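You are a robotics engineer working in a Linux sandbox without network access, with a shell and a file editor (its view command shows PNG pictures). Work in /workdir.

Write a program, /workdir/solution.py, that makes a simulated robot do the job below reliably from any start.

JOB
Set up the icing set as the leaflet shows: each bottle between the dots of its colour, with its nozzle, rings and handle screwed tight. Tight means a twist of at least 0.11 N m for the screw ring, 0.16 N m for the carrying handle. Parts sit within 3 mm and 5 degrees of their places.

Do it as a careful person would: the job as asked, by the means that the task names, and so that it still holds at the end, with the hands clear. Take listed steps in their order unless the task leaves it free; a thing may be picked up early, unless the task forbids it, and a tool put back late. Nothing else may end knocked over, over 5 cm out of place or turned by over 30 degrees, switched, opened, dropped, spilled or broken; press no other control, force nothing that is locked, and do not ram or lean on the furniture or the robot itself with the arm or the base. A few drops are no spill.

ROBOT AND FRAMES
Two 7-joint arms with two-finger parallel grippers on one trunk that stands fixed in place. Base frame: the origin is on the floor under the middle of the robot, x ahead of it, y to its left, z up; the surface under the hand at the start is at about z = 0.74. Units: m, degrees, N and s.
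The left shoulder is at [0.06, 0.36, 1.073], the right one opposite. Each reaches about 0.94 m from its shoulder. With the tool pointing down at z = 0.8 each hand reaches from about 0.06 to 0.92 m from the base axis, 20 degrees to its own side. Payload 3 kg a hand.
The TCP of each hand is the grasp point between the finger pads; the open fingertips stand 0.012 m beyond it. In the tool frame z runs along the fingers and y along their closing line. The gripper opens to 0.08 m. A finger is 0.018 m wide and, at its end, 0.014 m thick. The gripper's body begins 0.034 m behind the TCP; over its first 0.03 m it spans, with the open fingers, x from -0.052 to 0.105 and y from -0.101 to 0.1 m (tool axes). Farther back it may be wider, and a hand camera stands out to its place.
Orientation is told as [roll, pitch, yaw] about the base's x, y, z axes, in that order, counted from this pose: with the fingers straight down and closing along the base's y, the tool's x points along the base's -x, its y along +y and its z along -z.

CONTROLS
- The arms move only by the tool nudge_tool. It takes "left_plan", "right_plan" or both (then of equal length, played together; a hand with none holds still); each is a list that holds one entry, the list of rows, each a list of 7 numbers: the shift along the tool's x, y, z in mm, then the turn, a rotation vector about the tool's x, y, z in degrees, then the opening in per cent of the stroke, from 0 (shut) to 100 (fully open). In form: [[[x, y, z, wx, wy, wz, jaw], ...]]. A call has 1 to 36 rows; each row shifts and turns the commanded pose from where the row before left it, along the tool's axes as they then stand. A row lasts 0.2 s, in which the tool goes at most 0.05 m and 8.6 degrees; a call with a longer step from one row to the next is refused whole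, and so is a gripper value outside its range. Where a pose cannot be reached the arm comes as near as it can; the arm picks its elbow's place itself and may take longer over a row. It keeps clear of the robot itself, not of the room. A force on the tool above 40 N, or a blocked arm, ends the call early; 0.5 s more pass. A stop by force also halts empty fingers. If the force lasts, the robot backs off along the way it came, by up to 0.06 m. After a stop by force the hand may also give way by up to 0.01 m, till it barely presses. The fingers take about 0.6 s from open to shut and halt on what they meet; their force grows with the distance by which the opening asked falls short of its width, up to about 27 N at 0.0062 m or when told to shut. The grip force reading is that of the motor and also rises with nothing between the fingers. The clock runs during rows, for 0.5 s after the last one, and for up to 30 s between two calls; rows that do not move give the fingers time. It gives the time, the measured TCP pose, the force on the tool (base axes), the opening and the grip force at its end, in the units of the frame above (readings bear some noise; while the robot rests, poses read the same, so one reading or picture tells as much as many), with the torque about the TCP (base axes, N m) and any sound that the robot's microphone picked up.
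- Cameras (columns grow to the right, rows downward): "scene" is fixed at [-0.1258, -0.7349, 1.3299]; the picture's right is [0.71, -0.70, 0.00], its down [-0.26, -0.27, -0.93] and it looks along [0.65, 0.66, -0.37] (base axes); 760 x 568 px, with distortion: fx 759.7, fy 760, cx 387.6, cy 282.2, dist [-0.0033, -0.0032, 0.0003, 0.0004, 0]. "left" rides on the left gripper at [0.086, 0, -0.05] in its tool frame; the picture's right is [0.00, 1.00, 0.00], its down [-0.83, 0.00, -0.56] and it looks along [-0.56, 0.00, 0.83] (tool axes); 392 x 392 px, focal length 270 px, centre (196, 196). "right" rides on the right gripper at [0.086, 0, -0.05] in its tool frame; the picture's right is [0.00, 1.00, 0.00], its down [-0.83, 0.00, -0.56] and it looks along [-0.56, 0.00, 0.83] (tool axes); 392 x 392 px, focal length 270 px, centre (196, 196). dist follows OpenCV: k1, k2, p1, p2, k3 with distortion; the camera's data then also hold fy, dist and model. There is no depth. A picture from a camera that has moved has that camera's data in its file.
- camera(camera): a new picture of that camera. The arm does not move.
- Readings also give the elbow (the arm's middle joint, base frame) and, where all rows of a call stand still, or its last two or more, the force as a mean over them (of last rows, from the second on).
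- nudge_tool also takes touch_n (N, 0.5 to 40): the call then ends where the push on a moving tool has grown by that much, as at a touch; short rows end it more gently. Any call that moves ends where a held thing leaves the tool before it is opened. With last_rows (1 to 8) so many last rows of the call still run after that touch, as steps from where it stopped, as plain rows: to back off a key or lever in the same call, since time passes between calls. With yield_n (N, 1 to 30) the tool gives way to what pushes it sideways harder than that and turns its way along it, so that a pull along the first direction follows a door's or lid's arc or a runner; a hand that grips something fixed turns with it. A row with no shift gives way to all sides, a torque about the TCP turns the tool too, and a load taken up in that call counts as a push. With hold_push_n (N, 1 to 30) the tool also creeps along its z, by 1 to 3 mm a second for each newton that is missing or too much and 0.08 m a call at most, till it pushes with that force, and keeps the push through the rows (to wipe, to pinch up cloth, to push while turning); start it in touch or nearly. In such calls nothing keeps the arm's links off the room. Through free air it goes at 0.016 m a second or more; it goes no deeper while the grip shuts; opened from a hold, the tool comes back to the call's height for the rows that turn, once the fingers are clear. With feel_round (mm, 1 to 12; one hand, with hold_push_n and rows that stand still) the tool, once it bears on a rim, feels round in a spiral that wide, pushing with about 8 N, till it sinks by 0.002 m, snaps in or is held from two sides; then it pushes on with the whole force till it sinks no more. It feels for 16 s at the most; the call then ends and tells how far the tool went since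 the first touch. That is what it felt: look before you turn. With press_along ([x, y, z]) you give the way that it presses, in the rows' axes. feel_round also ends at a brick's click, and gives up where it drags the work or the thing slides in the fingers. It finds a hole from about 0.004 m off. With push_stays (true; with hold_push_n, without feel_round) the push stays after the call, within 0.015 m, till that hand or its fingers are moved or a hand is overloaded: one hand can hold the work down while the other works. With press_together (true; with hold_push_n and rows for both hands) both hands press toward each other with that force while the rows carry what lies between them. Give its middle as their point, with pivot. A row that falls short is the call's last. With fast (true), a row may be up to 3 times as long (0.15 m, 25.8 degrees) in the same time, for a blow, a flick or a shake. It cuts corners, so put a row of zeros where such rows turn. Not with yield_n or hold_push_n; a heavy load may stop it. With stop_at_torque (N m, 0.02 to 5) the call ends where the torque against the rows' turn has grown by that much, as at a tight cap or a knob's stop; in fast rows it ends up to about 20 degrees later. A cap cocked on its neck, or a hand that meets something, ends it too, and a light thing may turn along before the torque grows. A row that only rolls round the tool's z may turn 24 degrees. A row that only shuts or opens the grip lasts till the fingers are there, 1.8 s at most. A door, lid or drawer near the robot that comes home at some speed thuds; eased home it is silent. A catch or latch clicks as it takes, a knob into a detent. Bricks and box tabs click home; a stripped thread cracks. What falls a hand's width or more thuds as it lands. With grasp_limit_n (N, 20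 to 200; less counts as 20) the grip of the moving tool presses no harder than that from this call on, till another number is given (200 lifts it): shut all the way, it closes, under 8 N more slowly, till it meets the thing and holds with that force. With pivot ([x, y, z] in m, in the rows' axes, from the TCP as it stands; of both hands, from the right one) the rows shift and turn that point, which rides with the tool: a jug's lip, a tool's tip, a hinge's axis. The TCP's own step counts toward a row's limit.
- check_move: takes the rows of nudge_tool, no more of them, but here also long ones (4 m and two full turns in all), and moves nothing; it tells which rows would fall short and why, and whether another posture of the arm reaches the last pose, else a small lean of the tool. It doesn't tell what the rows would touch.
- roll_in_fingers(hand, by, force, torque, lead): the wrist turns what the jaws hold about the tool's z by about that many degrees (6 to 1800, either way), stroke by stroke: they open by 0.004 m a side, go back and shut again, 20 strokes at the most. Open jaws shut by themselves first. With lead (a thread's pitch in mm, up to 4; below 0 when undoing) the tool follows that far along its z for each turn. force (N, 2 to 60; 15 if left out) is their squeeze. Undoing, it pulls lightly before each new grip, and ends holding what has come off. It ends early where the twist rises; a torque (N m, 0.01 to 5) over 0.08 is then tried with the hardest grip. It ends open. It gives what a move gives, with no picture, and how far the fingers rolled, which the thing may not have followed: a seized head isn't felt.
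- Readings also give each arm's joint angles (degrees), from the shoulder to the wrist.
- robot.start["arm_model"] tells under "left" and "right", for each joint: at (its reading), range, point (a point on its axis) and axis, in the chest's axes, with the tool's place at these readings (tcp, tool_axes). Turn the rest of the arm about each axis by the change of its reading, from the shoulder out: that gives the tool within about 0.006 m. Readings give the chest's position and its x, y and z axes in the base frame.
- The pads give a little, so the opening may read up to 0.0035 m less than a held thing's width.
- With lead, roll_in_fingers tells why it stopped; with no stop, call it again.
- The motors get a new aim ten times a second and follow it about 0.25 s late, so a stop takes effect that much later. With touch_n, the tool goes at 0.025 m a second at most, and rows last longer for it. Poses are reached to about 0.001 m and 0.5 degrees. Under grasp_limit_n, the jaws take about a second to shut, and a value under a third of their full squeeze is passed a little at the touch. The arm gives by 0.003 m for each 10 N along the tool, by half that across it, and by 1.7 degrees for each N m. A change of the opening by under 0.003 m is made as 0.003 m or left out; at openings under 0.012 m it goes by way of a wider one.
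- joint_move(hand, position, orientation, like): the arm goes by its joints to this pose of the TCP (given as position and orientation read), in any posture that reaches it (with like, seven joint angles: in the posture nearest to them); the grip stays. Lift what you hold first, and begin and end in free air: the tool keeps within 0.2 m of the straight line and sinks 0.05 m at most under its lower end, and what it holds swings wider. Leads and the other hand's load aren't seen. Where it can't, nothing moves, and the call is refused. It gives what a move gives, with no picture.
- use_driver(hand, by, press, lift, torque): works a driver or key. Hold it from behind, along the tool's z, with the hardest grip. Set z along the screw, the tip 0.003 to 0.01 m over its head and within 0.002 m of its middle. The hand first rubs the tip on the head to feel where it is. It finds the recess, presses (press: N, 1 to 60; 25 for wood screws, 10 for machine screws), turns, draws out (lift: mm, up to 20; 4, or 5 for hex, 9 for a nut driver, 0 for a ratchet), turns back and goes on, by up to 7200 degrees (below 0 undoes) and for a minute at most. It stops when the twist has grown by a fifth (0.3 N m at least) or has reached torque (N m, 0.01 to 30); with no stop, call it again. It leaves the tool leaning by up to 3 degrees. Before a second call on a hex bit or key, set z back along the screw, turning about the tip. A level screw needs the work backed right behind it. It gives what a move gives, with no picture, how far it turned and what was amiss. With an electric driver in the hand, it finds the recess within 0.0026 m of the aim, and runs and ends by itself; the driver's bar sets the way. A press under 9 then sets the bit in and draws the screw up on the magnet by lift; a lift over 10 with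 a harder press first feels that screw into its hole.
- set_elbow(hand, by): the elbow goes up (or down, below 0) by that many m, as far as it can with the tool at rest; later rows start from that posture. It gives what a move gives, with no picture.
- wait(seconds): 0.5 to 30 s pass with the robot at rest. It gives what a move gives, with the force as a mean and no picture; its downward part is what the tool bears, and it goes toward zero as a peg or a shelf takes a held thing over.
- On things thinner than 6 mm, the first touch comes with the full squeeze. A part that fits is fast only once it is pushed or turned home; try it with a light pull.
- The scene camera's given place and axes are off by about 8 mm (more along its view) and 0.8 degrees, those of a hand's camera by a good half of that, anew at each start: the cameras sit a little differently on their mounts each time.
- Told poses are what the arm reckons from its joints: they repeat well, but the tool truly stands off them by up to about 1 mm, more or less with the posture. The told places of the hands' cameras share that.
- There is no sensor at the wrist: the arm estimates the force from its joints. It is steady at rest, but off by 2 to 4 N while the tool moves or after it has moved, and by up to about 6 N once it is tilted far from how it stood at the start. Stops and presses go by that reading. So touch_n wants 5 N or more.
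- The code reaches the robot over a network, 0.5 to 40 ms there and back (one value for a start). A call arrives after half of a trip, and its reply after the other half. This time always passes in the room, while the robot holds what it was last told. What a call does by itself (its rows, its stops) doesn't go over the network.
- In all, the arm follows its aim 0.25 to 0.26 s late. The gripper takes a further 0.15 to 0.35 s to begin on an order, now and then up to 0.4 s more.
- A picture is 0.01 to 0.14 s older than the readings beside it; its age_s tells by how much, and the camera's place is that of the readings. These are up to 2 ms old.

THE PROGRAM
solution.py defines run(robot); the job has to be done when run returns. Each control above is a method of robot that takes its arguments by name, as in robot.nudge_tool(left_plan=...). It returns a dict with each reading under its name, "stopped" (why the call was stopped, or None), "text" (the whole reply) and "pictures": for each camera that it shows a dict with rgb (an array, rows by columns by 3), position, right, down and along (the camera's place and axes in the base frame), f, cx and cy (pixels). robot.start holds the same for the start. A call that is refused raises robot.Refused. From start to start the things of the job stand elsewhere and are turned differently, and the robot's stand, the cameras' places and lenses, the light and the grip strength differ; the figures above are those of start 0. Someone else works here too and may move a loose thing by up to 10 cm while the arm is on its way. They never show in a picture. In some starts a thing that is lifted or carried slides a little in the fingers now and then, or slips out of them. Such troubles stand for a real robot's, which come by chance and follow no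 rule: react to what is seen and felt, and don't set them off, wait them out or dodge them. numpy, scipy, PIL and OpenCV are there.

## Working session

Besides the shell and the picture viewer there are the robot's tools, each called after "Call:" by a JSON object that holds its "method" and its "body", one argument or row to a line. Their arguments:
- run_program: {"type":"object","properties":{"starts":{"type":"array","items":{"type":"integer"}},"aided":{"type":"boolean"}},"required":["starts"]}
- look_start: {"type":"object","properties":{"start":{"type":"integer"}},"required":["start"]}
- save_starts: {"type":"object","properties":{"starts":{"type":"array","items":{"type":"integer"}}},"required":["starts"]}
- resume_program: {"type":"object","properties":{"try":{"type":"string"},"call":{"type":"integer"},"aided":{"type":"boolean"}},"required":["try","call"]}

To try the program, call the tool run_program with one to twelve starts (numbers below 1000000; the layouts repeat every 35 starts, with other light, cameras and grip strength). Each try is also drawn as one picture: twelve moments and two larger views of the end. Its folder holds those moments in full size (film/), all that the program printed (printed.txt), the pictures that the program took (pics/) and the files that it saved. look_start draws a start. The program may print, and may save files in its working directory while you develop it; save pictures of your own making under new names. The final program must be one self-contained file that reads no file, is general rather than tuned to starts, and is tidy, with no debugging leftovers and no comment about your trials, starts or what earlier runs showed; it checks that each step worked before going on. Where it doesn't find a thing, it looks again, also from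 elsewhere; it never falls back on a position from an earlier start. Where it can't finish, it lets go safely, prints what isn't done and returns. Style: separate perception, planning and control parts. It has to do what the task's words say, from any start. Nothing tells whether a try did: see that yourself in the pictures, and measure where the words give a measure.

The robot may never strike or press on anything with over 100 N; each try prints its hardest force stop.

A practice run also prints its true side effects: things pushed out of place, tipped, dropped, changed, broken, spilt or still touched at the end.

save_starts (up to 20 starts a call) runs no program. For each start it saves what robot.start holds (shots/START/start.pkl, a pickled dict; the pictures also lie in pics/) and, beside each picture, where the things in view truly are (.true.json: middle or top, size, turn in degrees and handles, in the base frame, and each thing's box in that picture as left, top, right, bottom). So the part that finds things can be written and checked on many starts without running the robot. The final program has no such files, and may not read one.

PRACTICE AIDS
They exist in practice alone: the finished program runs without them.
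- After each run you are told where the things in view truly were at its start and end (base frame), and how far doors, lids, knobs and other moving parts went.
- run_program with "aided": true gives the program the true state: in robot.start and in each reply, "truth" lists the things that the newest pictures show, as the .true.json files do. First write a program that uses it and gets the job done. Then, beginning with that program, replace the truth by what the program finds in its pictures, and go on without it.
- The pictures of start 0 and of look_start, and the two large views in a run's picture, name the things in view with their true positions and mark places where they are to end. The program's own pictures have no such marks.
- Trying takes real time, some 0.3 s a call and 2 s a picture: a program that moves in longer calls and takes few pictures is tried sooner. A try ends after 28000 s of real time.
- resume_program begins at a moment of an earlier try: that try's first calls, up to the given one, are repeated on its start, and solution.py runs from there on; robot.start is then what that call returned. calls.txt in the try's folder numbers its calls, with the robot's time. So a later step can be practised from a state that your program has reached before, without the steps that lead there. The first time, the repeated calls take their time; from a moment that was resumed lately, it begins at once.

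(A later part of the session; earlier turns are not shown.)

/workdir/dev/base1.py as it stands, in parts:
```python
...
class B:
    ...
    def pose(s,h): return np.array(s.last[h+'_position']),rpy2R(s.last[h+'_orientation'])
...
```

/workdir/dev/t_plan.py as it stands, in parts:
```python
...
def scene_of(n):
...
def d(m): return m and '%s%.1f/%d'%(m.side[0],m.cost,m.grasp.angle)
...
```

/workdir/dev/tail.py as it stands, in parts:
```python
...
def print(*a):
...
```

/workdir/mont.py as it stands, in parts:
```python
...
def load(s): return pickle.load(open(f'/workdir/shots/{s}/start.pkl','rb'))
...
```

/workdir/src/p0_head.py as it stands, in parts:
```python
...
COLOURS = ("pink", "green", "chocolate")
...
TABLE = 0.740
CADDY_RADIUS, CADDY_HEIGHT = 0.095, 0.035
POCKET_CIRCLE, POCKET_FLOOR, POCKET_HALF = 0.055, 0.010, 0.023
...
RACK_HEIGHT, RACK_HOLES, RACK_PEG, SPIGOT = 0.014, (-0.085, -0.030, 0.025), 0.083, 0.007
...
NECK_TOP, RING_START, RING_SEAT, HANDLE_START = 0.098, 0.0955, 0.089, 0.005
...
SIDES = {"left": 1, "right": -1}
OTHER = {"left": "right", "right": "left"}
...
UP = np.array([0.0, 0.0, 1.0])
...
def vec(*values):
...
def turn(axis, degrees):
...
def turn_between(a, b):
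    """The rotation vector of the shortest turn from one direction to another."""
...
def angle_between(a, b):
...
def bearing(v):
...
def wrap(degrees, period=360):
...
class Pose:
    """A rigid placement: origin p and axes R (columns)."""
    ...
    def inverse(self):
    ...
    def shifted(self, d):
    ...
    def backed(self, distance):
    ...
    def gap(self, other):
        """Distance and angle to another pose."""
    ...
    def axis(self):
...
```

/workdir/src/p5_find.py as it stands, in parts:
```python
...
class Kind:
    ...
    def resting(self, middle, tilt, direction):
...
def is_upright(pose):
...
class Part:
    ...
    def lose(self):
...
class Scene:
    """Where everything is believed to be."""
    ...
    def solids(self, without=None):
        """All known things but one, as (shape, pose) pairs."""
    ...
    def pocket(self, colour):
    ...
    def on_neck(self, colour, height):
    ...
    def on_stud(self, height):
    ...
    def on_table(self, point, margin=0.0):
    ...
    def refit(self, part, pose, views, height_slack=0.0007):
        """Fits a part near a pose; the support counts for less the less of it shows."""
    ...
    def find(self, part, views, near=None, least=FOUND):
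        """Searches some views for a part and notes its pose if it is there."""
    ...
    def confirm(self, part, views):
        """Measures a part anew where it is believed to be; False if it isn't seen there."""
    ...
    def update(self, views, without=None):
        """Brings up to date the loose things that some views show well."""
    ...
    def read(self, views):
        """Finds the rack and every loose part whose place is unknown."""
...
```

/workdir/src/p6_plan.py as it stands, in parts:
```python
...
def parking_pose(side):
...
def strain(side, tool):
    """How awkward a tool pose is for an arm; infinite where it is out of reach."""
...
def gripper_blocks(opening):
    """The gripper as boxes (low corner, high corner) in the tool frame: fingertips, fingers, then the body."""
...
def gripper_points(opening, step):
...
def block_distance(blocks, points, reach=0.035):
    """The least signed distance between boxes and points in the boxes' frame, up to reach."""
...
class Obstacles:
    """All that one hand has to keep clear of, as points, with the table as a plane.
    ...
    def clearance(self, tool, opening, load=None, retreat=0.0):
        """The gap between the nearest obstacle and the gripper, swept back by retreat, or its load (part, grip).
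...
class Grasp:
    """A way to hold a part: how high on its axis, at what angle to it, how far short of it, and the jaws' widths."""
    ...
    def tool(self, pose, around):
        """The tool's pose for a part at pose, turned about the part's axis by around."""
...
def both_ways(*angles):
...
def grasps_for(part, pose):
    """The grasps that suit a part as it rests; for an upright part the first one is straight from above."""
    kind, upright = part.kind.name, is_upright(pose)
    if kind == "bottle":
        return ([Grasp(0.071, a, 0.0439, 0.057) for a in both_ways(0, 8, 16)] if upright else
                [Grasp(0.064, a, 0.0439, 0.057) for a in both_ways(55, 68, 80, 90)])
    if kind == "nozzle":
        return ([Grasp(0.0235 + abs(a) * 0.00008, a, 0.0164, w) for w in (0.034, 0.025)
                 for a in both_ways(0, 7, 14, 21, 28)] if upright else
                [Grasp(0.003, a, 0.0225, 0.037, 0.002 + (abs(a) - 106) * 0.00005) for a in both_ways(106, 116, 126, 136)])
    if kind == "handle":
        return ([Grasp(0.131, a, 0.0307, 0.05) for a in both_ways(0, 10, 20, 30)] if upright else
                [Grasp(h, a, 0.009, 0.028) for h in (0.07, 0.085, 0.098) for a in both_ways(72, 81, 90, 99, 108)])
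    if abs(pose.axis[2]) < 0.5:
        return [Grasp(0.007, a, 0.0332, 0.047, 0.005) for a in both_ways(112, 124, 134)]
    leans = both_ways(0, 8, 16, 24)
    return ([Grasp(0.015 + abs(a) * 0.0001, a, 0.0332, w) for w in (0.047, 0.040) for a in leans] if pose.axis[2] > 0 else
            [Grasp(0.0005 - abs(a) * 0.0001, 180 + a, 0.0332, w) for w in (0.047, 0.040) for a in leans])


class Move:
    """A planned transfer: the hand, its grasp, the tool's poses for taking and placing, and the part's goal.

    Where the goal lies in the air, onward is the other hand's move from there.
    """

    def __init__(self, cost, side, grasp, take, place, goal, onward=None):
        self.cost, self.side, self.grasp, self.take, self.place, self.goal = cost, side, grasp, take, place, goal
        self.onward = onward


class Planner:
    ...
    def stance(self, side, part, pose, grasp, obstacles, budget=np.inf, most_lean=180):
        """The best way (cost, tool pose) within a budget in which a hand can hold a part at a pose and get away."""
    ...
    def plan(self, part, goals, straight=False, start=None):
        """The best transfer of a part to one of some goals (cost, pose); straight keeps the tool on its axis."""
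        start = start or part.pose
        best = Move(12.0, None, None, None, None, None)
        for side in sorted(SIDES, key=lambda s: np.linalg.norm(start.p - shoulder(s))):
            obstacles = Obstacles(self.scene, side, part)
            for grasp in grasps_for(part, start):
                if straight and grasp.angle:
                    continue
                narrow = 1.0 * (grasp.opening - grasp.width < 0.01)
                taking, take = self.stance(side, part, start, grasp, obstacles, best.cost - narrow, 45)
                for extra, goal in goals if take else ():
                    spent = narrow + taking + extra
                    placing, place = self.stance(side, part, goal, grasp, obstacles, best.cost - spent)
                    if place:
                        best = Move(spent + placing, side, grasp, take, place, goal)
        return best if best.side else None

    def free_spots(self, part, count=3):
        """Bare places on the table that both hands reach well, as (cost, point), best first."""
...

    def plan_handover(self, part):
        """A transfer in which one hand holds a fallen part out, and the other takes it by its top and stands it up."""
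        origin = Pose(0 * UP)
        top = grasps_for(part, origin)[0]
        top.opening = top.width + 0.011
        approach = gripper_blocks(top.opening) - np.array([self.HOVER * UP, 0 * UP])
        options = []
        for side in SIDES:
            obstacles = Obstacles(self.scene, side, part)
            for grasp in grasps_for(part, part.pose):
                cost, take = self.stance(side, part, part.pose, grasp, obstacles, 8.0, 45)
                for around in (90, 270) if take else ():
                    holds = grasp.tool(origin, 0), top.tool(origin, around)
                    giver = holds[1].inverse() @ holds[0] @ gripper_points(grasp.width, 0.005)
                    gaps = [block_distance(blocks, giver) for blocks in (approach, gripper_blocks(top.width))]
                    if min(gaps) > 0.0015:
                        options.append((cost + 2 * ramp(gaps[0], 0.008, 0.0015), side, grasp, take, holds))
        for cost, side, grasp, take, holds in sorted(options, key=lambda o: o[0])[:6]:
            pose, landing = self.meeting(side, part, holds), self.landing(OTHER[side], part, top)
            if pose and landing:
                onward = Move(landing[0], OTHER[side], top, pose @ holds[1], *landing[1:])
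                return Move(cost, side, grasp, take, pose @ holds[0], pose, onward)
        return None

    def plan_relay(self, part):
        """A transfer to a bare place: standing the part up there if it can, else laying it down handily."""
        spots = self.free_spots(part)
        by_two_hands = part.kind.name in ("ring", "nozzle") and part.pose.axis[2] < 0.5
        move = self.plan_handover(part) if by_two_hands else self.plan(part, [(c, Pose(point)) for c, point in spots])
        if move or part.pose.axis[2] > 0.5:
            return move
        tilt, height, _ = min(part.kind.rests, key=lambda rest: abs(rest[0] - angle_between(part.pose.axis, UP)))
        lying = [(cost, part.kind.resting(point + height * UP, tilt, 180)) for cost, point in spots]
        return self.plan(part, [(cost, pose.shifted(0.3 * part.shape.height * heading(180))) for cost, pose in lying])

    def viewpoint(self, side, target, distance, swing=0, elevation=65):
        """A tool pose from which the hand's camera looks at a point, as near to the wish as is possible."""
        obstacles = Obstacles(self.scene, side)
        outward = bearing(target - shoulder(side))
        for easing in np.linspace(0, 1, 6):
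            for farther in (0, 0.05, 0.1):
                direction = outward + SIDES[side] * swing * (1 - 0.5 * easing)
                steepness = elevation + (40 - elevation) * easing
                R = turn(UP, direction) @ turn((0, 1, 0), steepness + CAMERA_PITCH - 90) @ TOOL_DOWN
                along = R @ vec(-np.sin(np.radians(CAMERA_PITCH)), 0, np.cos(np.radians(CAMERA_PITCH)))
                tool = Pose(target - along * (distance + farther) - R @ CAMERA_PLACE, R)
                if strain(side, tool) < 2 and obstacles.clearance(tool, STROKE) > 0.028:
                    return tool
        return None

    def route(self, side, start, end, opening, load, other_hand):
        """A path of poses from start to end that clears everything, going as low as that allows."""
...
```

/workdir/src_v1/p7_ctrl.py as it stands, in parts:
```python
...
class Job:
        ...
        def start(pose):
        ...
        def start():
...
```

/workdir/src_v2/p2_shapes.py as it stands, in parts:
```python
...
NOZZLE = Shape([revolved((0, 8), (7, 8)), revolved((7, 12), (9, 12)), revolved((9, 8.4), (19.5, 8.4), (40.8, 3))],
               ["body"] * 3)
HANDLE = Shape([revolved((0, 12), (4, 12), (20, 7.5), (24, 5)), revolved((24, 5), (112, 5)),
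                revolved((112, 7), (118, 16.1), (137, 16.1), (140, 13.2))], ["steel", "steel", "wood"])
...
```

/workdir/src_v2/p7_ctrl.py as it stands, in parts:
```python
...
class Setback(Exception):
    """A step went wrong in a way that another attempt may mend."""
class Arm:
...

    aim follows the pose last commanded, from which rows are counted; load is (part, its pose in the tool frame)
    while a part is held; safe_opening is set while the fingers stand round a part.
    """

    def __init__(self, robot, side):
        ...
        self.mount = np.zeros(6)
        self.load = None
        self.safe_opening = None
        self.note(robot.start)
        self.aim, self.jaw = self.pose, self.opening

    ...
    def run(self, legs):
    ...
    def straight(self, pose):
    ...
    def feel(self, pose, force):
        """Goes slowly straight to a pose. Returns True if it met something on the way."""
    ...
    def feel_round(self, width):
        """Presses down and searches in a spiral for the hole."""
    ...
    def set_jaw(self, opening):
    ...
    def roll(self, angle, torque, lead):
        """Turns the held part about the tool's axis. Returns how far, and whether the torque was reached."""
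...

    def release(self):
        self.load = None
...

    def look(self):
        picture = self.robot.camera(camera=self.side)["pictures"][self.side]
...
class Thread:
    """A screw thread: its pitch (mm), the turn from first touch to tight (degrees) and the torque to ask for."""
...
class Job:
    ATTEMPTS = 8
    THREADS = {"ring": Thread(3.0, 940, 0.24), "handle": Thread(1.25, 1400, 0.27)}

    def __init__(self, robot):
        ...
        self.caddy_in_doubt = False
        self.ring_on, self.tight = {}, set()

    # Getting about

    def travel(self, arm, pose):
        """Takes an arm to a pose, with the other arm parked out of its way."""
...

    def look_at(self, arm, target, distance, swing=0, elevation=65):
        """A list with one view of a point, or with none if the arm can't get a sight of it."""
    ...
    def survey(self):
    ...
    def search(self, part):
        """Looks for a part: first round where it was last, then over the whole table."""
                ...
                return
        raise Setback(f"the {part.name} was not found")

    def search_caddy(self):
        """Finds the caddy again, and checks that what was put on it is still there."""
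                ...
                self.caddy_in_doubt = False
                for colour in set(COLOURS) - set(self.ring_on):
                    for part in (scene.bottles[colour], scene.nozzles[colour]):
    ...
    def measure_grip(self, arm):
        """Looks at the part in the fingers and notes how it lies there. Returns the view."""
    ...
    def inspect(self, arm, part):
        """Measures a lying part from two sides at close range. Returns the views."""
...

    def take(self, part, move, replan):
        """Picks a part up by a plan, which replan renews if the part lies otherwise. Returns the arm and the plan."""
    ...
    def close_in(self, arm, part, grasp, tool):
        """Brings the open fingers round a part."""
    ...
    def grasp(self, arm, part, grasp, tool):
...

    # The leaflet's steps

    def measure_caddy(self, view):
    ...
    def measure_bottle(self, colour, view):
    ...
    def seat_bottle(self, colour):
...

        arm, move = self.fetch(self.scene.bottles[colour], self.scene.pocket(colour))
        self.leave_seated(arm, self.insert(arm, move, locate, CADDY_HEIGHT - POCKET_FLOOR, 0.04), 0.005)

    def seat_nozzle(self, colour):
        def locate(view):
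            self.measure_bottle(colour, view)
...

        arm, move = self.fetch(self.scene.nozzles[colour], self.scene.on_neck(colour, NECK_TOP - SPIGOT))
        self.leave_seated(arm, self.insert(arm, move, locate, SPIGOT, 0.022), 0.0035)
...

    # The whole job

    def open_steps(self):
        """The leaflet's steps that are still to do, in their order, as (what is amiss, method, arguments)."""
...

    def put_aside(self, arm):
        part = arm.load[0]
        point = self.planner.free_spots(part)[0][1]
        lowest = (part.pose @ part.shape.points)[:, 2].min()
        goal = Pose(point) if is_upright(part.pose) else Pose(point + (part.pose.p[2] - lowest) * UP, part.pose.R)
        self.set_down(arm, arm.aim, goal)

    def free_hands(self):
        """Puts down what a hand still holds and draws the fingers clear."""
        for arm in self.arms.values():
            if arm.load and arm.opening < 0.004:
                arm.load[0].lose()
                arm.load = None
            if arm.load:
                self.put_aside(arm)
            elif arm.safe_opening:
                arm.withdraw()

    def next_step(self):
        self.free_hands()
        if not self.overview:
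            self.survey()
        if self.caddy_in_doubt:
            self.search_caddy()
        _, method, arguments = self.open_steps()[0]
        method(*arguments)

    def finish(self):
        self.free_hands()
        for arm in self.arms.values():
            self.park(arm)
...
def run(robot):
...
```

```bash
cd /workdir/dev; cat > t_gap.py <<'E'
from lib import *
o=Pose(0*UP)
def gaps(g,top,around):
    h=g.tool(o,0),top.tool(o,around); giver=h[1].inverse()@h[0]@gripper_points(g.width,.004)
    ap=gripper_blocks(top.opening)-np.array([.1*UP,0*UP])
    return [round(1e3*block_distance(b,giver),1) for b in (ap[:2],ap[2:6],ap[6:],gripper_blocks(top.width))]
top=Grasp(.0235,0,.0164,.0274)
for a in both_ways(106,116,126,136,146):
    g=Grasp(0.003, a, 0.0225, 0.037, 0.002 + (abs(a) - 106) * 0.00005); print('noz',a,[gaps(g,top,r) for r in (90,60,0)])
top=Grasp(.015,0,.0332,.044)
for a in both_ways(112,124,134,144):
    g=Grasp(0.007, a, 0.0332, 0.047, 0.005); print('edge',a,[gaps(g,top,r) for r in (90,70)])
E
python t_gap.py | sed 's/np.float64//g; s/[()]//g'
```

```text
noz 106 [[4.8, -4.7, -36.0, -36.0], [1.2, -2.8, -31.1, -31.1], [-1.6, 16.4, 1.1, -1.6]]
noz -106 [[4.8, 0.4, 14.4, 0.4], [1.2, 0.4, 14.4, -1.6], [-1.6, 16.4, 14.4, -1.6]]
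noz -116 [[6.1, 9.8, 23.8, 3.8], [2.3, 9.8, 23.8, -0.6], [-2.3, 15.7, 23.8, -2.3]]
noz 116 [[6.1, 4.5, -22.1, -22.1], [2.3, 4.8, -20.0, -20.0], [-2.3, 15.7, 13.7, -2.3]]
noz -126 [[7.2, 19.5, 34.2, 4.5], [3.2, 19.5, 34.2, 0.4], [-2.5, 15.5, 34.2, -2.5]]
noz 126 [[7.2, 15.8, -8.2, -8.2], [3.2, 16.2, -9.1, -9.1], [-2.5, 15.5, 27.0, -2.5]]
noz 136 [[7.8, 25.7, 7.4, 4.2], [3.2, 20.0, 7.1, 0.4], [-2.1, 15.9, 35.0, -2.1]]
noz -136 [[7.8, 25.7, 35.0, 4.2], [3.2, 20.0, 35.0, 0.4], [-2.1, 15.9, 35.0, -2.1]]
noz -146 [[8.0, 24.6, 35.0, 3.8], [2.5, 19.4, 35.0, -0.5], [-1.3, 16.7, 35.0, -1.3]]
noz 146 [[8.0, 24.6, 27.7, 3.8], [2.5, 19.4, 26.6, -0.5], [-1.3, 16.7, 35.0, -1.3]]
edge -112 [[4.3, -5.6, 8.4, -3.0], [3.2, -5.6, 8.4, -2.4]]
edge 112 [[4.1, -7.1, -29.2, -29.2], [3.2, -5.4, -27.9, -27.9]]
edge -124 [[7.1, 5.9, 20.7, 7.3], [2.7, 5.4, 20.7, 1.5]]
edge 124 [[7.1, 1.6, -15.0, -15.0], [2.7, 1.3, -15.0, -15.0]]
edge 134 [[10.4, 12.5, -2.2, -2.2], [2.8, 12.0, -5.0, -5.0]]
edge -134 [[10.4, 13.5, 31.4, 7.8], [2.8, 13.1, 31.4, 1.5]]
edge -144 [[10.9, 21.8, 31.9, 8.1], [3.6, 19.6, 31.9, 2.2]]
edge 144 [[10.9, 21.8, 13.6, 8.1], [3.6, 19.6, 10.9, 2.2]]
```

```bash
cd /workdir/dev; cat > t_ho2.py <<'E'
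from t_plan import *
S=scene_of(1); Pl=Planner(S)
for c in COLOURS: S.bottles[c].pose=S.pocket(c); S.bottles[c].seated=True
print(S.caddy.p,S.rack.pose.p,[r.pose.p for r in S.rings],S.handle.pose and S.handle.pose.p)
part=S.nozzles['pink']; tilt,h,_=part.kind.rests[1]
for a in (263,0,90,180):
  part.pose=part.kind.resting(vec(.56,.02,TABLE)+h*UP,tilt,a); print(a,(part.pose@NOZZLE.points)[:,2].min())
  for side in SIDES:
    ob=Obstacles(S,side,part)
    print(side,[(g.angle,round(float(Pl.stance(side,part,part.pose,g,ob,8,45)[0]),1)) for g in grasps_for(part,part.pose)])
E
python t_ho2.py
```

```text
[0.567 0.215 0.74 ] [ 0.676 -0.051  0.74 ] [array([ 0.596, -0.037,  0.74 ]), array([ 0.475, -0.018,  0.74 ]), array([0.569, 0.071, 0.74 ])] [ 0.675 -0.134  0.754]
263 0.7398316831995575
left [(106, 8.0), (-106, 8.0), (-116, 8.0), (116, 1.8), (-126, 8.0), (126, 1.5), (136, 8.0), (-136, 8.0)]
right [(106, 0.2), (-106, 8.0), (-116, 8.0), (116, 0.3), (-126, 8.0), (126, 0.6), (136, 8.0), (-136, 8.0)]
0 0.7398316831995575
left [(106, 1.8), (-106, 1.7), (-116, 2.2), (116, 2.2), (-126, 8.0), (126, 8.0), (136, 4.5), (-136, 8.0)]
right [(106, 1.6), (-106, 1.6), (-116, 2.1), (116, 2.0), (-126, 8.0), (126, 8.0), (136, 4.3), (-136, 8.0)]
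90 0.7398316831995575
left [(106, 0.3), (-106, 8.0), (-116, 8.0), (116, 0.4), (-126, 8.0), (126, 0.7), (136, 2.2), (-136, 8.0)]
right [(106, 8.0), (-106, 0.3), (-116, 1.0), (116, 2.2), (-126, 2.1), (126, 2.0), (136, 3.1), (-136, 8.0)]
180 0.7398316831995575
left [(106, 2.6), (-106, 8.0), (-116, 8.0), (116, 2.6), (-126, 8.0), (126, 3.0), (136, 8.0), (-136, 8.0)]
right [(106, 2.5), (-106, 8.0), (-116, 8.0), (116, 2.6), (-126, 8.0), (126, 3.0), (136, 8.0), (-136, 8.0)]
```

```bash
cd /workdir; python - <<'E'
def sub(f,a,b):
    s=open(f).read(); assert s.count(a)==1,(f,a,s.count(a)); open(f,'w').write(s.replace(a,b))
f='src/p6_plan.py'
sub(f,"[Grasp(0.003, a, 0.0225, 0.037, 0.002 + (abs(a) - 106) * 0.00005) for a in both_ways(106, 116, 126, 136)])","[Grasp(0.003, a, 0.0225, 0.037, 0.004) for a in both_ways(106, 113, 121, 129, 136)])")
sub(f,"return [Grasp(0.007, a, 0.0332, 0.047, 0.005) for a in both_ways(112, 124, 134)]","return [Grasp(0.007, a, 0.0332, 0.047, 0.002) for a in both_ways(50, 60, 70, 90, 110, 120, 130)]")
sub(f,"def plan_handover(self, part):","def plan_handover(self, part, start):")
sub(f,'''            for grasp in grasps_for(part, part.pose):
                cost, take = self.stance(side, part, part.pose, grasp, obstacles, 8.0, 45)''','''            for grasp in grasps_for(part, start):
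                cost, take = self.stance(side, part, start, grasp, obstacles, 8.0, 45)''')
s=open(f).read()
a=s.index("    def plan_relay("); b=s.index("    def viewpoint(")
s=s[:a]+'''    def plan_righting(self, part, start):
        """A transfer that stands a part up on a bare place; a ring on its edge is tipped onto either face."""
        kind, spots = part.kind.name, self.free_spots(part)
        if kind == "ring" and abs(start.axis[2]) < 0.5:
            goals = [(tilt / 70, laid(part.shape, spots[0][1], tilt, direction))
                     for tilt in (35, 145) for direction in range(0, 360, 45)]
        elif kind in ("ring", "nozzle") and start.axis[2] < 0.5:
            return self.plan_handover(part, start)
        else:
            goals = [(cost, Pose(point)) for cost, point in spots]
        return self.plan(part, goals, start=start)

    def plan_relay(self, part):
        """A transfer to a bare place: standing the part up there if it can, else laying it down handily."""
        move = self.plan_righting(part, part.pose)
        if move and move.cost < 4 or part.pose.axis[2] > 0.5:
            return move
        tilt = min((rest[0] for rest in part.kind.rests), key=lambda t: abs(t - angle_between(part.pose.axis, UP)))
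        for (_, point), direction in itertools.product(self.free_spots(part, 2), (180, 90, 270, 0)):
            first = self.plan(part, [(0, laid(part.shape, point, tilt, direction))])
            second = first and self.plan_righting(part, first.goal)
            if second and (move is None or max(first.cost, second.cost) < move.cost - 1):
                return first
        return move

'''+s[b:]
s=s.replace('''class Move:
''','''def laid(shape, point, tilt, direction):
    """The pose in which a tilted shape touches a level surface, with its middle over a point of it."""
    R = turn(UP, direction) @ turn((0, 1, 0), tilt)
    pose = Pose(point - R @ shape.middle, R)
    return pose.shifted((point[2] - (pose @ shape.points)[:, 2].min()) * UP)


class Move:
''')
open(f,'w').write(s)
E
cd dev; python t_ho.py 1 2 5 7 2>&1 | sed 's/array//g; s/  */ /g; s/np.float64//g; s/[()]//g'
```

```text
1 flip [ 0.6 -0.04] 15 6.2s None l0.1/180 [ 0.44, -0.1 , 0.88], [ 0., -1., 0.], [ 0.45, -124.13, 79.16, 44.5 ], [ 0.38, 95.96, 88.83, 41.1 ], 1.5
1 edge [ 0.6 -0.06] 329 7.6s None l1.5/-90 None
1 noz [0.56 0.02] 263 5.2s None r1.2/121 None
1 noz [ 0.75 -0.05] 233 3.5s None r5.0/113 None
2 flip [ 0.53 -0.31] 247 3.5s None r0.5/196 [0.44, 0.1 , 0.93], [0., 1., 0.], [ 0.47, 108.97, 90.49, -38.54], [ 0.36, -95.95, 88.19, 133.17], 1.7
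2 edge [ 0.58 -0.31] 140 28.0s None l3.0/-60 None
2 noz [ 0.6 -0.13] 146 2.8s None None None
2 noz [ 0.73 -0.12] 38 3.1s None r2.8/-106 None
5 flip [ 0.58 -0.14] 159 4.1s None l0.0/180 [ 0.44, -0.1 , 0.88], [ 0., -1., 0.], [ 0.45, -124.13, 79.16, 74.5 ], [ 0.38, 95.96, 88.83, 11.1 ], 1.1
5 edge [ 0.55 -0.08] 358 13.1s None l1.1/90 None
5 noz [0.78 0.02] 191 1.3s None None None
5 noz [ 0.85 -0.17] 348 1.8s None None None
7 flip [ 0.66 -0.14] 353 4.9s None r0.3/180 [0.52, 0. , 0.88], [0., 1., 0.], [ 0.47, 108.6 , 83.16, 49.48], [ 0.46, -106.88, 83.93, 40.8 ], 1.1
7 edge [ 0.64 -0.21] 350 11.5s None r1.3/-90 None
7 noz [ 0.67 -0.15] 289 2.9s None r1.9/136 [ 0.52, -0.1 , 0.88], [0.26, 0.72, 0.64], [ 0.45, 96.14, 88.04, 40.97], [ 0.53, -70.28, 52.08, 8.26], 1.1
7 noz [ 0.68 -0.17] 264 5.1s None r3.2/113 None
```

```bash
cd /workdir; python - <<'E'
def sub(f,a,b):
    s=open(f).read(); assert s.count(a)==1,(f,a,s.count(a)); open(f,'w').write(s.replace(a,b))
f='src/p6_plan.py'
sub(f,"[Grasp(0.003, a, 0.0225, 0.037, 0.004) for a in both_ways(106, 113, 121, 129, 136)])",
"""[Grasp(0.003, a, 0.0225, 0.037, 0.004) for a in both_ways(106, 113, 121, 129, 136)]
                + [Grasp(0.020, a, 0.0164, 0.028, 0.0055) for a in both_ways(70, 82, 94, 106, 120, 135)])""")
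E
cd dev; cat > t_ho3.py <<'E'
from t_plan import *
rng=np.random.default_rng(int(sys.argv[1]))
for n in map(int,sys.argv[1:]):
    S=scene_of(n); Pl=Planner(S); out=[]
    for c in COLOURS: S.bottles[c].pose=S.pocket(c); S.bottles[c].seated=True
    for c in COLOURS:
        part=S.nozzles[c]; old=part.pose; things=np.vstack([p@s.skin for s,p in S.solids(part)])
        while 1:
            pt=vec(*(old.p[:2]+rng.normal(0,.04,2)),TABLE)
            if np.linalg.norm((things-pt)[:,:2],axis=1).min()>.022 and S.on_table(pt,.02): break
        a=rng.uniform(0,360); part.pose=laid(NOZZLE,pt,106,a); t0=time.time()
        m=Pl.plan_relay(part); out.append('%s %d %s%s'%(pt[:2].round(2),a,d(m),'H' if m and m.onward else ''))
        part.pose=S.on_neck(c,NECK_TOP-SPIGOT)
    print(n,*out,sep=' | ',flush=True)
E
(python t_ho3.py 1 2 5 7 10 11 & python t_ho3.py 12 14 15 16 17 19; wait)
```

```text
1 | [0.73 0.07] 346 l3.3/-106 | [0.76 0.  ] 14 r3.3/-113H | [ 0.61 -0.12] 22 l1.5/-113H
12 | [ 0.76 -0.02] 241 r4.5/106 | [ 0.63 -0.03] 308 None | [ 0.59 -0.08] 150 l2.4/106
2 | [ 0.57 -0.1 ] 136 r3.1/129 | [ 0.6  -0.13] 155 r4.0/106 | [ 0.6  -0.13] 92 r3.3/-106
14 | [0.62 0.02] 238 None | [ 0.73 -0.01] 288 None | [ 0.77 -0.12] 180 None
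5 | [ 0.84 -0.14] 131 None | [ 0.84 -0.14] 182 None | [ 0.7  -0.19] 249 r2.9/136H
7 | [0.76 0.  ] 272 None | [ 0.67 -0.1 ] 102 l2.3/106 | [ 0.8  -0.17] 6 None
10 | [ 0.73 -0.02] 9 None | [ 0.73 -0.03] 139 None | [ 0.86 -0.05] 216 NoneTraceback (most recent call last):
  File "/workdir/dev/t_ho3.py", line 10, in <module>
    if np.linalg.norm((things-pt)[:,:2],axis=1).min()>.022 and S.on_table(pt,.02): break
                                                               ~~~~~~~~~~^^^^^^^^
  File "/workdir/src/p5_find.py", line 169, in on_table
    behind, aside, _ = self.leaflet.inverse() @ point
                       ^^^^^^^^^^^^^^^^^^^^
AttributeError: 'NoneType' object has no attribute 'inverse'
Traceback (most recent call last):
  File "/workdir/dev/t_ho3.py", line 10, in <module>
    if np.linalg.norm((things-pt)[:,:2],axis=1).min()>.022 and S.on_table(pt,.02): break
                                                               ~~~~~~~~~~^^^^^^^^
  File "/workdir/src/p5_find.py", line 169, in on_table
    behind, aside, _ = self.leaflet.inverse() @ point
                       ^^^^^^^^^^^^^^^^^^^^
AttributeError: 'NoneType' object has no attribute 'inverse'
```

```bash
cd /workdir/dev; cat > t_ho4.py <<'E'
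from t_plan import *
rng=np.random.default_rng(int(sys.argv[1]))
def cantake(Pl,S,part):
    b=9
    for side in SIDES:
        ob=Obstacles(S,side,part)
        for g in grasps_for(part,part.pose): b=min(b,Pl.stance(side,part,part.pose,g,ob,b,45)[0])
    return '%.1f'%b if b<9 else '-'
for n in map(int,sys.argv[1:]):
    S=scene_of(n); Pl=Planner(S); out=[]
    if S.leaflet is None or S.caddy is None or S.rack.pose is None or any(p.pose is None for p in S.nozzles.values()): continue
    for c in COLOURS: S.bottles[c].pose=S.pocket(c); S.bottles[c].seated=True
    for c in COLOURS:
        part=S.nozzles[c]; old=part.pose; things=np.vstack([p@s.skin for s,p in S.solids(part)])
        while 1:
            pt=vec(*(old.p[:2]+rng.normal(0,.04,2)),TABLE)
            if np.linalg.norm((things-pt)[:,:2],axis=1).min()>.022 and S.on_table(pt,.02): break
        a=rng.uniform(0,360); part.pose=laid(NOZZLE,pt,106,a); r=[cantake(Pl,S,part)]
        keep=[(p,p.pose) for p in S.parts+[S.rack]]
        if r[-1]=='-':
            for k in COLOURS:
                if k!=c: S.nozzles[k].pose=S.on_neck(k,.091)
            r.append(cantake(Pl,S,part))
        if r[-1]=='-': S.handle.pose=None; r.append(cantake(Pl,S,part))
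        if r[-1]=='-':
            for q in S.rings: q.pose=None
            S.rack.pose=None; r.append(cantake(Pl,S,part))
        for p,q in keep: p.pose=q
        out.append('%s %d %s'%(pt[:2].round(2),a,' '.join(r)))
        part.pose=S.on_neck(c,NECK_TOP-SPIGOT)
    print(n,*out,sep=' | ',flush=True)
E
(python t_ho4.py 1 2 5 7 10 11 21 22 23 & python t_ho4.py 12 14 15 16 17 19 24 28 29; wait)
```

```text
1 | [0.73 0.07] 346 3.1 | [0.76 0.  ] 14 0.3 | [ 0.61 -0.12] 22 0.9
2 | [ 0.57 -0.1 ] 136 2.2 | [ 0.6  -0.13] 155 3.0 | [ 0.6  -0.13] 92 2.9
12 | [ 0.76 -0.02] 241 3.5 | [ 0.63 -0.03] 308 - - - 0.1 | [ 0.59 -0.08] 150 1.5
5 | [ 0.84 -0.14] 131 - - - - | [ 0.84 -0.14] 182 - - - - | [ 0.7  -0.19] 249 1.1
7 | [0.76 0.  ] 272 - - - - | [ 0.67 -0.1 ] 102 1.2 | [ 0.8  -0.17] 6 - - 0.6
14 | [0.62 0.02] 238 - - - - | [ 0.73 -0.01] 288 - - - - | [ 0.77 -0.12] 180 - - - -
16 | [ 0.73 -0.14] 104 2.4 | [ 0.74 -0.17] 274 0.3 | [ 0.74 -0.23] 279 0.4
10 | [ 0.73 -0.02] 9 - - - - | [ 0.73 -0.03] 139 - - - 0.4 | [ 0.86 -0.05] 216 - - - -
19 | [0.81 0.02] 245 - - - - | [0.65 0.03] 250 0.3 | [ 0.76 -0.08] 69 - - - 0.0
22 | [ 0.85 -0.07] 278 - - - - | [ 0.7  -0.06] 162 1.2 | [ 0.66 -0.12] 8 0.4
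23 | [ 0.76 -0.09] 218 2.3 | [ 0.63 -0.12] 139 2.2 | [ 0.59 -0.06] 40 0.1
24 | [0.9  0.04] 145 - - - - | [0.75 0.07] 181 - - - - | [ 0.68 -0.09] 106 - - 1.1
29 | [ 0.76 -0.11] 0 1.8 | [ 0.64 -0.13] 235 - - - 0.1 | [ 0.77 -0.21] 176 0.4
```

```bash
cd /workdir; python - <<'E'
f='src/p7_ctrl.py'
s=open(f).read()
def sub(a,b):
    global s
    assert s.count(a)==1,(a,s.count(a)); s=s.replace(a,b)
def between(a,b,new):
    global s
    i=s.index(a); j=s.index(b,i); s=s[:i]+new+s[j:]
sub('''    aim follows the pose last commanded, from which rows are counted; load is (part, its pose in the tool frame)
    while a part is held; safe_opening is set while the fingers stand round a part.
''','''    aim follows the pose last commanded, from which rows are counted; load is (part, its pose in the tool frame)
    while a part is held; grasp is set while the fingers stand round a part; origin holds the poses of tool and
    part at the last taking.
''')
sub('''        self.load = None
        self.safe_opening = None
        self.note''','''        self.load = self.grasp = self.origin = None
        self.note''')
between("    def release(self):","    def look(self):",'''    def close_in(self, part, grasp, tool):
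        """Brings the open fingers round a part."""
        self.grasp, self.jaw = grasp, grasp.opening
        self.straight(tool.backed(0.04))
        if self.feel(tool, 12) and self.pose.gap(tool)[0] > 0.003:
            raise Setback(f"the fingers met something on the way to the {part.name}")

    def shut_on(self, part):
        self.set_jaw(0.0)
        if abs(self.opening - self.grasp.width) > 0.004:
            raise Setback(f"the fingers did not close on the {part.name}")
        grip = self.pose.inverse() @ part.pose
        self.load = part, grip.shifted(vec(0, -(grip @ (self.grasp.height * UP))[1], 0))
        self.origin = self.pose, part.pose

    def release(self):
        self.load = None
        self.set_jaw(self.grasp.opening)

    def withdraw(self):
        """Opens the fingers and draws them back from what they stand round."""
        self.release()
        self.grasp = None
        self.straight(self.aim.backed(Planner.HOVER))

''')
sub('''Thread(3.0, 940, 0.24)''','''Thread(3.0, 900, 0.24)''')
sub('''        self.ring_on, self.tight = {}, set()
''','''        self.ring_on, self.turned, self.tight = {}, Counter(), set()
''')
between("    def travel(self","    def look_at(",'''    def go(self, arm, pose):
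        """Takes an arm to a pose, clear of the things and of the other hand."""
        other_hand = self.arms[OTHER[arm.side]].pose
        arm.run(self.planner.route(arm.side, arm.aim, pose, max(arm.jaw, arm.opening), arm.load, other_hand))

    def park(self, arm):
        if arm.pose.gap(parking_pose(arm.side))[0] > 0.02:
            self.go(arm, parking_pose(arm.side))

    def travel(self, arm, pose):
        """Takes an arm to a pose, with the other arm parked out of its way."""
        self.park(self.arms[OTHER[arm.side]])
        self.go(arm, pose)

''')
sub('''                return
        raise Setback(f"the {part.name} was not found")''','''                return
        part.last_seen = None
        raise Setback(f"the {part.name} was not found")''')
between("    def take(self","    # The leaflet's steps",'''    def approach(self, part, move, replan):
        """Brings open fingers round a part by a plan, which replan renews if the part lies otherwise.

        Returns the arm and the plan that was followed.
        """
        scene, views = self.scene, []
        for _ in range(5):
            if move is None:
                raise Setback(f"no way was found to take the {part.name}")
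            arm = self.arms[move.side]
            arm.jaw = max(move.grasp.opening, 0.05)
            if not is_upright(part.pose) and not views:
                views, move = self.inspect(arm, part), replan()
                continue
            self.travel(arm, move.take.backed(Planner.HOVER))
            view, before = arm.look(), part.pose
            scene.update([view], part)
            if not (scene.confirm(part, [view]) and (not views or scene.confirm(part, views + [view]))):
                if not scene.find(part, [view], part.middle, Scene.CERTAIN):
                    self.search(part)
                views, move = [], replan()
                continue
            take = (part.pose @ before.inverse() @ move.take if part.kind.name == "bottle" or not is_upright(before)
                    else move.take.shifted(part.pose.p - before.p))
            room = Obstacles(scene, arm.side, part).clearance(take, move.grasp.opening, retreat=Planner.HOVER)
            if take.gap(move.take)[0] < 0.006 and room > 0.0015 and strain(arm.side, take) < np.inf:
                arm.close_in(part, move.grasp, take)
                return arm, move
            move = replan()
        raise Setback(f"the {part.name} was not where it had been seen")

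    def take(self, part, move, replan):
        arm, move = self.approach(part, move, replan)
        arm.shut_on(part)
        arm.straight(arm.aim.shifted(0.03 * UP))
        return arm, move

    def placing_pose(self, arm, near, goal):
        """The tool pose close to near that puts the held part's base and axis on a goal."""
        part, grip = arm.load
        R = Rotation.from_rotvec(turn_between(near.R @ grip.axis, goal.axis)).as_matrix() @ near.R
        if part.kind.name == "bottle":
            sideways = goal.R.T @ R @ grip.R[:, 0]
            R = turn(goal.axis, -wrap(bearing(sideways), 90)) @ R
        return Pose(goal.p - R @ grip.p, R)

    def set_down(self, arm, near, goal):
        """Puts the held part on the table."""
        part = arm.load[0]
        self.travel(arm, self.placing_pose(arm, near, goal).shifted(0.03 * UP))
        self.measure_grip(arm)
        place = self.placing_pose(arm, near, goal)
        arm.straight(place.shifted(0.012 * UP))
        arm.feel(place.shifted(-0.006 * UP), 6)
        arm.withdraw()
        part.pose = place @ (arm.aim.backed(-Planner.HOVER).inverse() @ part.pose)
        if not is_upright(goal):
            part.lose()

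    def hand_over(self, giver, move):
        """Holds a part out for the other hand, which takes it over. Returns that hand and its move."""
        part, onward = giver.load[0], move.onward
        taker = self.arms[onward.side]
        self.travel(giver, self.placing_pose(giver, move.place, move.goal))
        taker.jaw = onward.grasp.opening
        self.go(taker, onward.take.backed(Planner.HOVER))
        self.measure_grip(giver)
        giver.straight(self.placing_pose(giver, move.place, move.goal))
        taker.close_in(part, onward.grasp, onward.take)
        taker.shut_on(part)
        giver.withdraw()
        return taker, onward

    def relay(self, part, move):
        """Brings a part to a bare place, from where it is easier to take."""
        arm, move = self.take(part, move, lambda: self.planner.plan_relay(part))
        if move.onward:
            arm, move = self.hand_over(arm, move)
        self.set_down(arm, move.place, move.goal)

    def clear_round(self, part):
        """Moves the handle away if it crowds a part. Returns whether it did."""
        handle = self.scene.handle
        if (part is handle or handle.pose is None or handle.seated
                or np.linalg.norm((handle.pose @ HANDLE.points - part.middle)[:, :2], axis=1).min() > 0.12):
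            return False
        move = self.planner.plan_relay(handle)
        if move:
            self.relay(handle, move)
        return move is not None

    def fetch(self, part, goal, straight=False):
        """Takes a part with a hand that can bring it to a goal, by way of a bare place if need be."""
        def direct():
            return self.planner.plan(part, [(0, goal)], straight) if part.pose.axis[2] > 0.5 else None

        for _ in range(5):
            if part.pose is None:
                self.search(part)
            move = direct()
            if move and move.cost < 3.3:
                return self.take(part, move, direct)
            detour = self.planner.plan_relay(part)
            if (detour is None or detour.cost > 3) and self.clear_round(part):
                continue
            if move and (detour is None or detour.cost + 1.5 > move.cost):
                return self.take(part, move, direct)
            self.relay(part, detour)
        raise Setback(f"the {part.name} could not be brought within reach")

    def insert(self, arm, move, locate, depth, gap):
        """Lowers the held part onto the goal that locate measures in a view; it goes in by depth."""
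        part = arm.load[0]
        self.travel(arm, self.placing_pose(arm, move.place, move.goal).shifted((depth + gap) * UP))
        for _ in range(3):
            goal = locate(self.measure_grip(arm))
            place = self.placing_pose(arm, move.place, goal)
            arm.straight(place.shifted((depth + 0.005) * UP))
            arm.feel(place.shifted(-0.005 * UP), 6)
            if part.pose.p[2] - goal.p[2] > 0.0027:
                arm.feel_round(4)
            if part.pose.p[2] - goal.p[2] < 0.003:
                return goal
            arm.straight(place.shifted((depth + gap) * UP))
        raise Setback(f"the {part.name} would not go in")

    def sits_at(self, arm, part, goal, slack):
        """Whether a part is seen at a goal, from where the hand is or else from other sides."""
        views = [arm.look()]
        for swing in (45, -45, None):
            fit = self.scene.refit(part, goal, views, 0.0015)
            if fit.support > 0.45 and fit.pose.gap(goal)[0] < slack:
                part.pose = fit.pose
                return True
            if swing:
                views += self.look_at(arm, goal @ part.shape.middle, 0.22, swing, 55)
        return False

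    def seat(self, part, goal, locate, depth, gap):
        """Puts a part into its socket and checks that it sits there."""
        arm, move = self.fetch(part, goal)
        goal = self.insert(arm, move, locate, depth, gap)
        arm.withdraw()
        if not self.sits_at(arm, part, goal, 0.004):
            part.lose()
            raise Setback(f"the {part.name} was not seen in its place")
        part.seated = True

    def start_thread(self, part, goal, locate, depth):
        """Puts a part on its thread and leaves the open fingers round it, in line with the thread."""
        arm, move = self.fetch(part, goal, straight=True)
        self.insert(arm, move, locate, depth, 0.012)
        arm.release()
        part.seated, self.turned[part] = True, 0
        arm.straight(Pose(part.pose.p + move.grasp.height * UP, move.place.R))
        return arm

    def resume_thread(self, part):
        """Brings open fingers round a part that is on its thread already."""
        def direct():
            return self.planner.plan(part, [(0, part.pose)], straight=True)

        return self.approach(part, direct(), direct)[0]

    def tighten(self, arm, part, seat):
        """Turns a part until it stops twice at the torque; undoes it if that comes too early or not at all."""
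        thread, stops = self.THREADS[part.kind.name], 0
        while stops < 2 and self.turned[part] < 1.6 * thread.travel:
            turned, stopped = arm.roll(120 if stops else 720, thread.torque, thread.lead)
            self.turned[part] += max(turned, 20)
            stops = stops + 1 if stopped else 0
        run_down = stops == 2 and self.turned[part] > 0.5 * thread.travel
        if not run_down:
            arm.roll(-min(self.turned[part] + 360, 1800), 2 * thread.torque, -thread.lead)
            part.lose()
        arm.withdraw()
        if not run_down:
            raise Setback(f"the {part.name} did not run down its thread")
        if not self.sits_at(arm, part, seat, 0.005):
            raise Setback(f"the {part.name} was not seen in its place")
        self.tight.add(part)

''')
between("        arm, move = self.fetch(self.scene.bottles[colour]","\n    def seat_nozzle",'''        self.seat(self.scene.bottles[colour], self.scene.pocket(colour), locate, CADDY_HEIGHT - POCKET_FLOOR, 0.04)
''')
between("        arm, move = self.fetch(self.scene.nozzles[colour]","    # The whole job",'''        self.seat(self.scene.nozzles[colour], self.scene.on_neck(colour, NECK_TOP - SPIGOT), locate, SPIGOT, 0.022)

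    def screw_ring(self, colour):
        def locate(view):
            self.measure_bottle(colour, view)
            return scene.on_neck(colour, RING_START)

        scene, ring = self.scene, self.ring_on.get(colour)
        if ring and ring.seated:
            arm = self.resume_thread(ring)
        else:
            goal = scene.on_neck(colour, RING_START)
            self.ring_on.pop(colour, None)
            ring = min((ring for ring in scene.rings if ring not in self.ring_on.values()),
                       key=lambda ring: np.linalg.norm(ring.pose.p - goal.p) if ring.pose else np.inf)
            self.ring_on[colour] = ring
            arm = self.start_thread(ring, goal, locate, 0.0365)
        self.tighten(arm, ring, scene.on_neck(colour, RING_SEAT))

    def screw_handle(self):
        def locate(view):
            self.measure_caddy(view)
            return scene.on_stud(HANDLE_START)

        scene, handle = self.scene, self.scene.handle
        arm = (self.resume_thread(handle) if handle.seated else
               self.start_thread(handle, scene.on_stud(HANDLE_START), locate, 0.009))
        self.tighten(arm, handle, scene.on_stud(0))

''')
between("    def put_aside(","    def finish(",'''    def put_aside(self, arm):
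        """Stands the held part on a bare place, or else lays it back as it was."""
        landing = self.planner.landing(arm.side, arm.load[0], arm.grasp)
        self.set_down(arm, *(landing[1:] if landing else arm.origin))

    def free_hands(self):
        """Puts down what a hand still holds and draws the fingers clear."""
        for arm in self.arms.values():
            if arm.load and arm.opening < 0.004:
                arm.load[0].lose()
                arm.load = None
        for arm in sorted(self.arms.values(), key=lambda arm: arm.load is not None):
            if arm.load and not self.arms[OTHER[arm.side]].load:
                self.put_aside(arm)
            elif arm.grasp:
                arm.withdraw()

    def next_step(self):
        self.free_hands()
        if not self.overview:
            self.survey()
        if self.caddy_in_doubt:
            self.search_caddy()
        for part in self.scene.parts:
            if part.pose is None and part.last_seen is not None:
                self.search(part)
        _, method, arguments = self.open_steps()[0]
        method(*arguments)

''')
sub("for colour in set(COLOURS) - set(self.ring_on):","for colour in (c for c in COLOURS if self.ring_on.get(c) not in self.tight):")
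open(f,'w').write(s)
E
grep -n "safe_opening\|leave_seated\|straight=True" src/*.py
```

```text
src/p7_ctrl.py:422:        arm, move = self.fetch(part, goal, straight=True)
src/p7_ctrl.py:432:            return self.planner.plan(part, [(0, part.pose)], straight=True)
```

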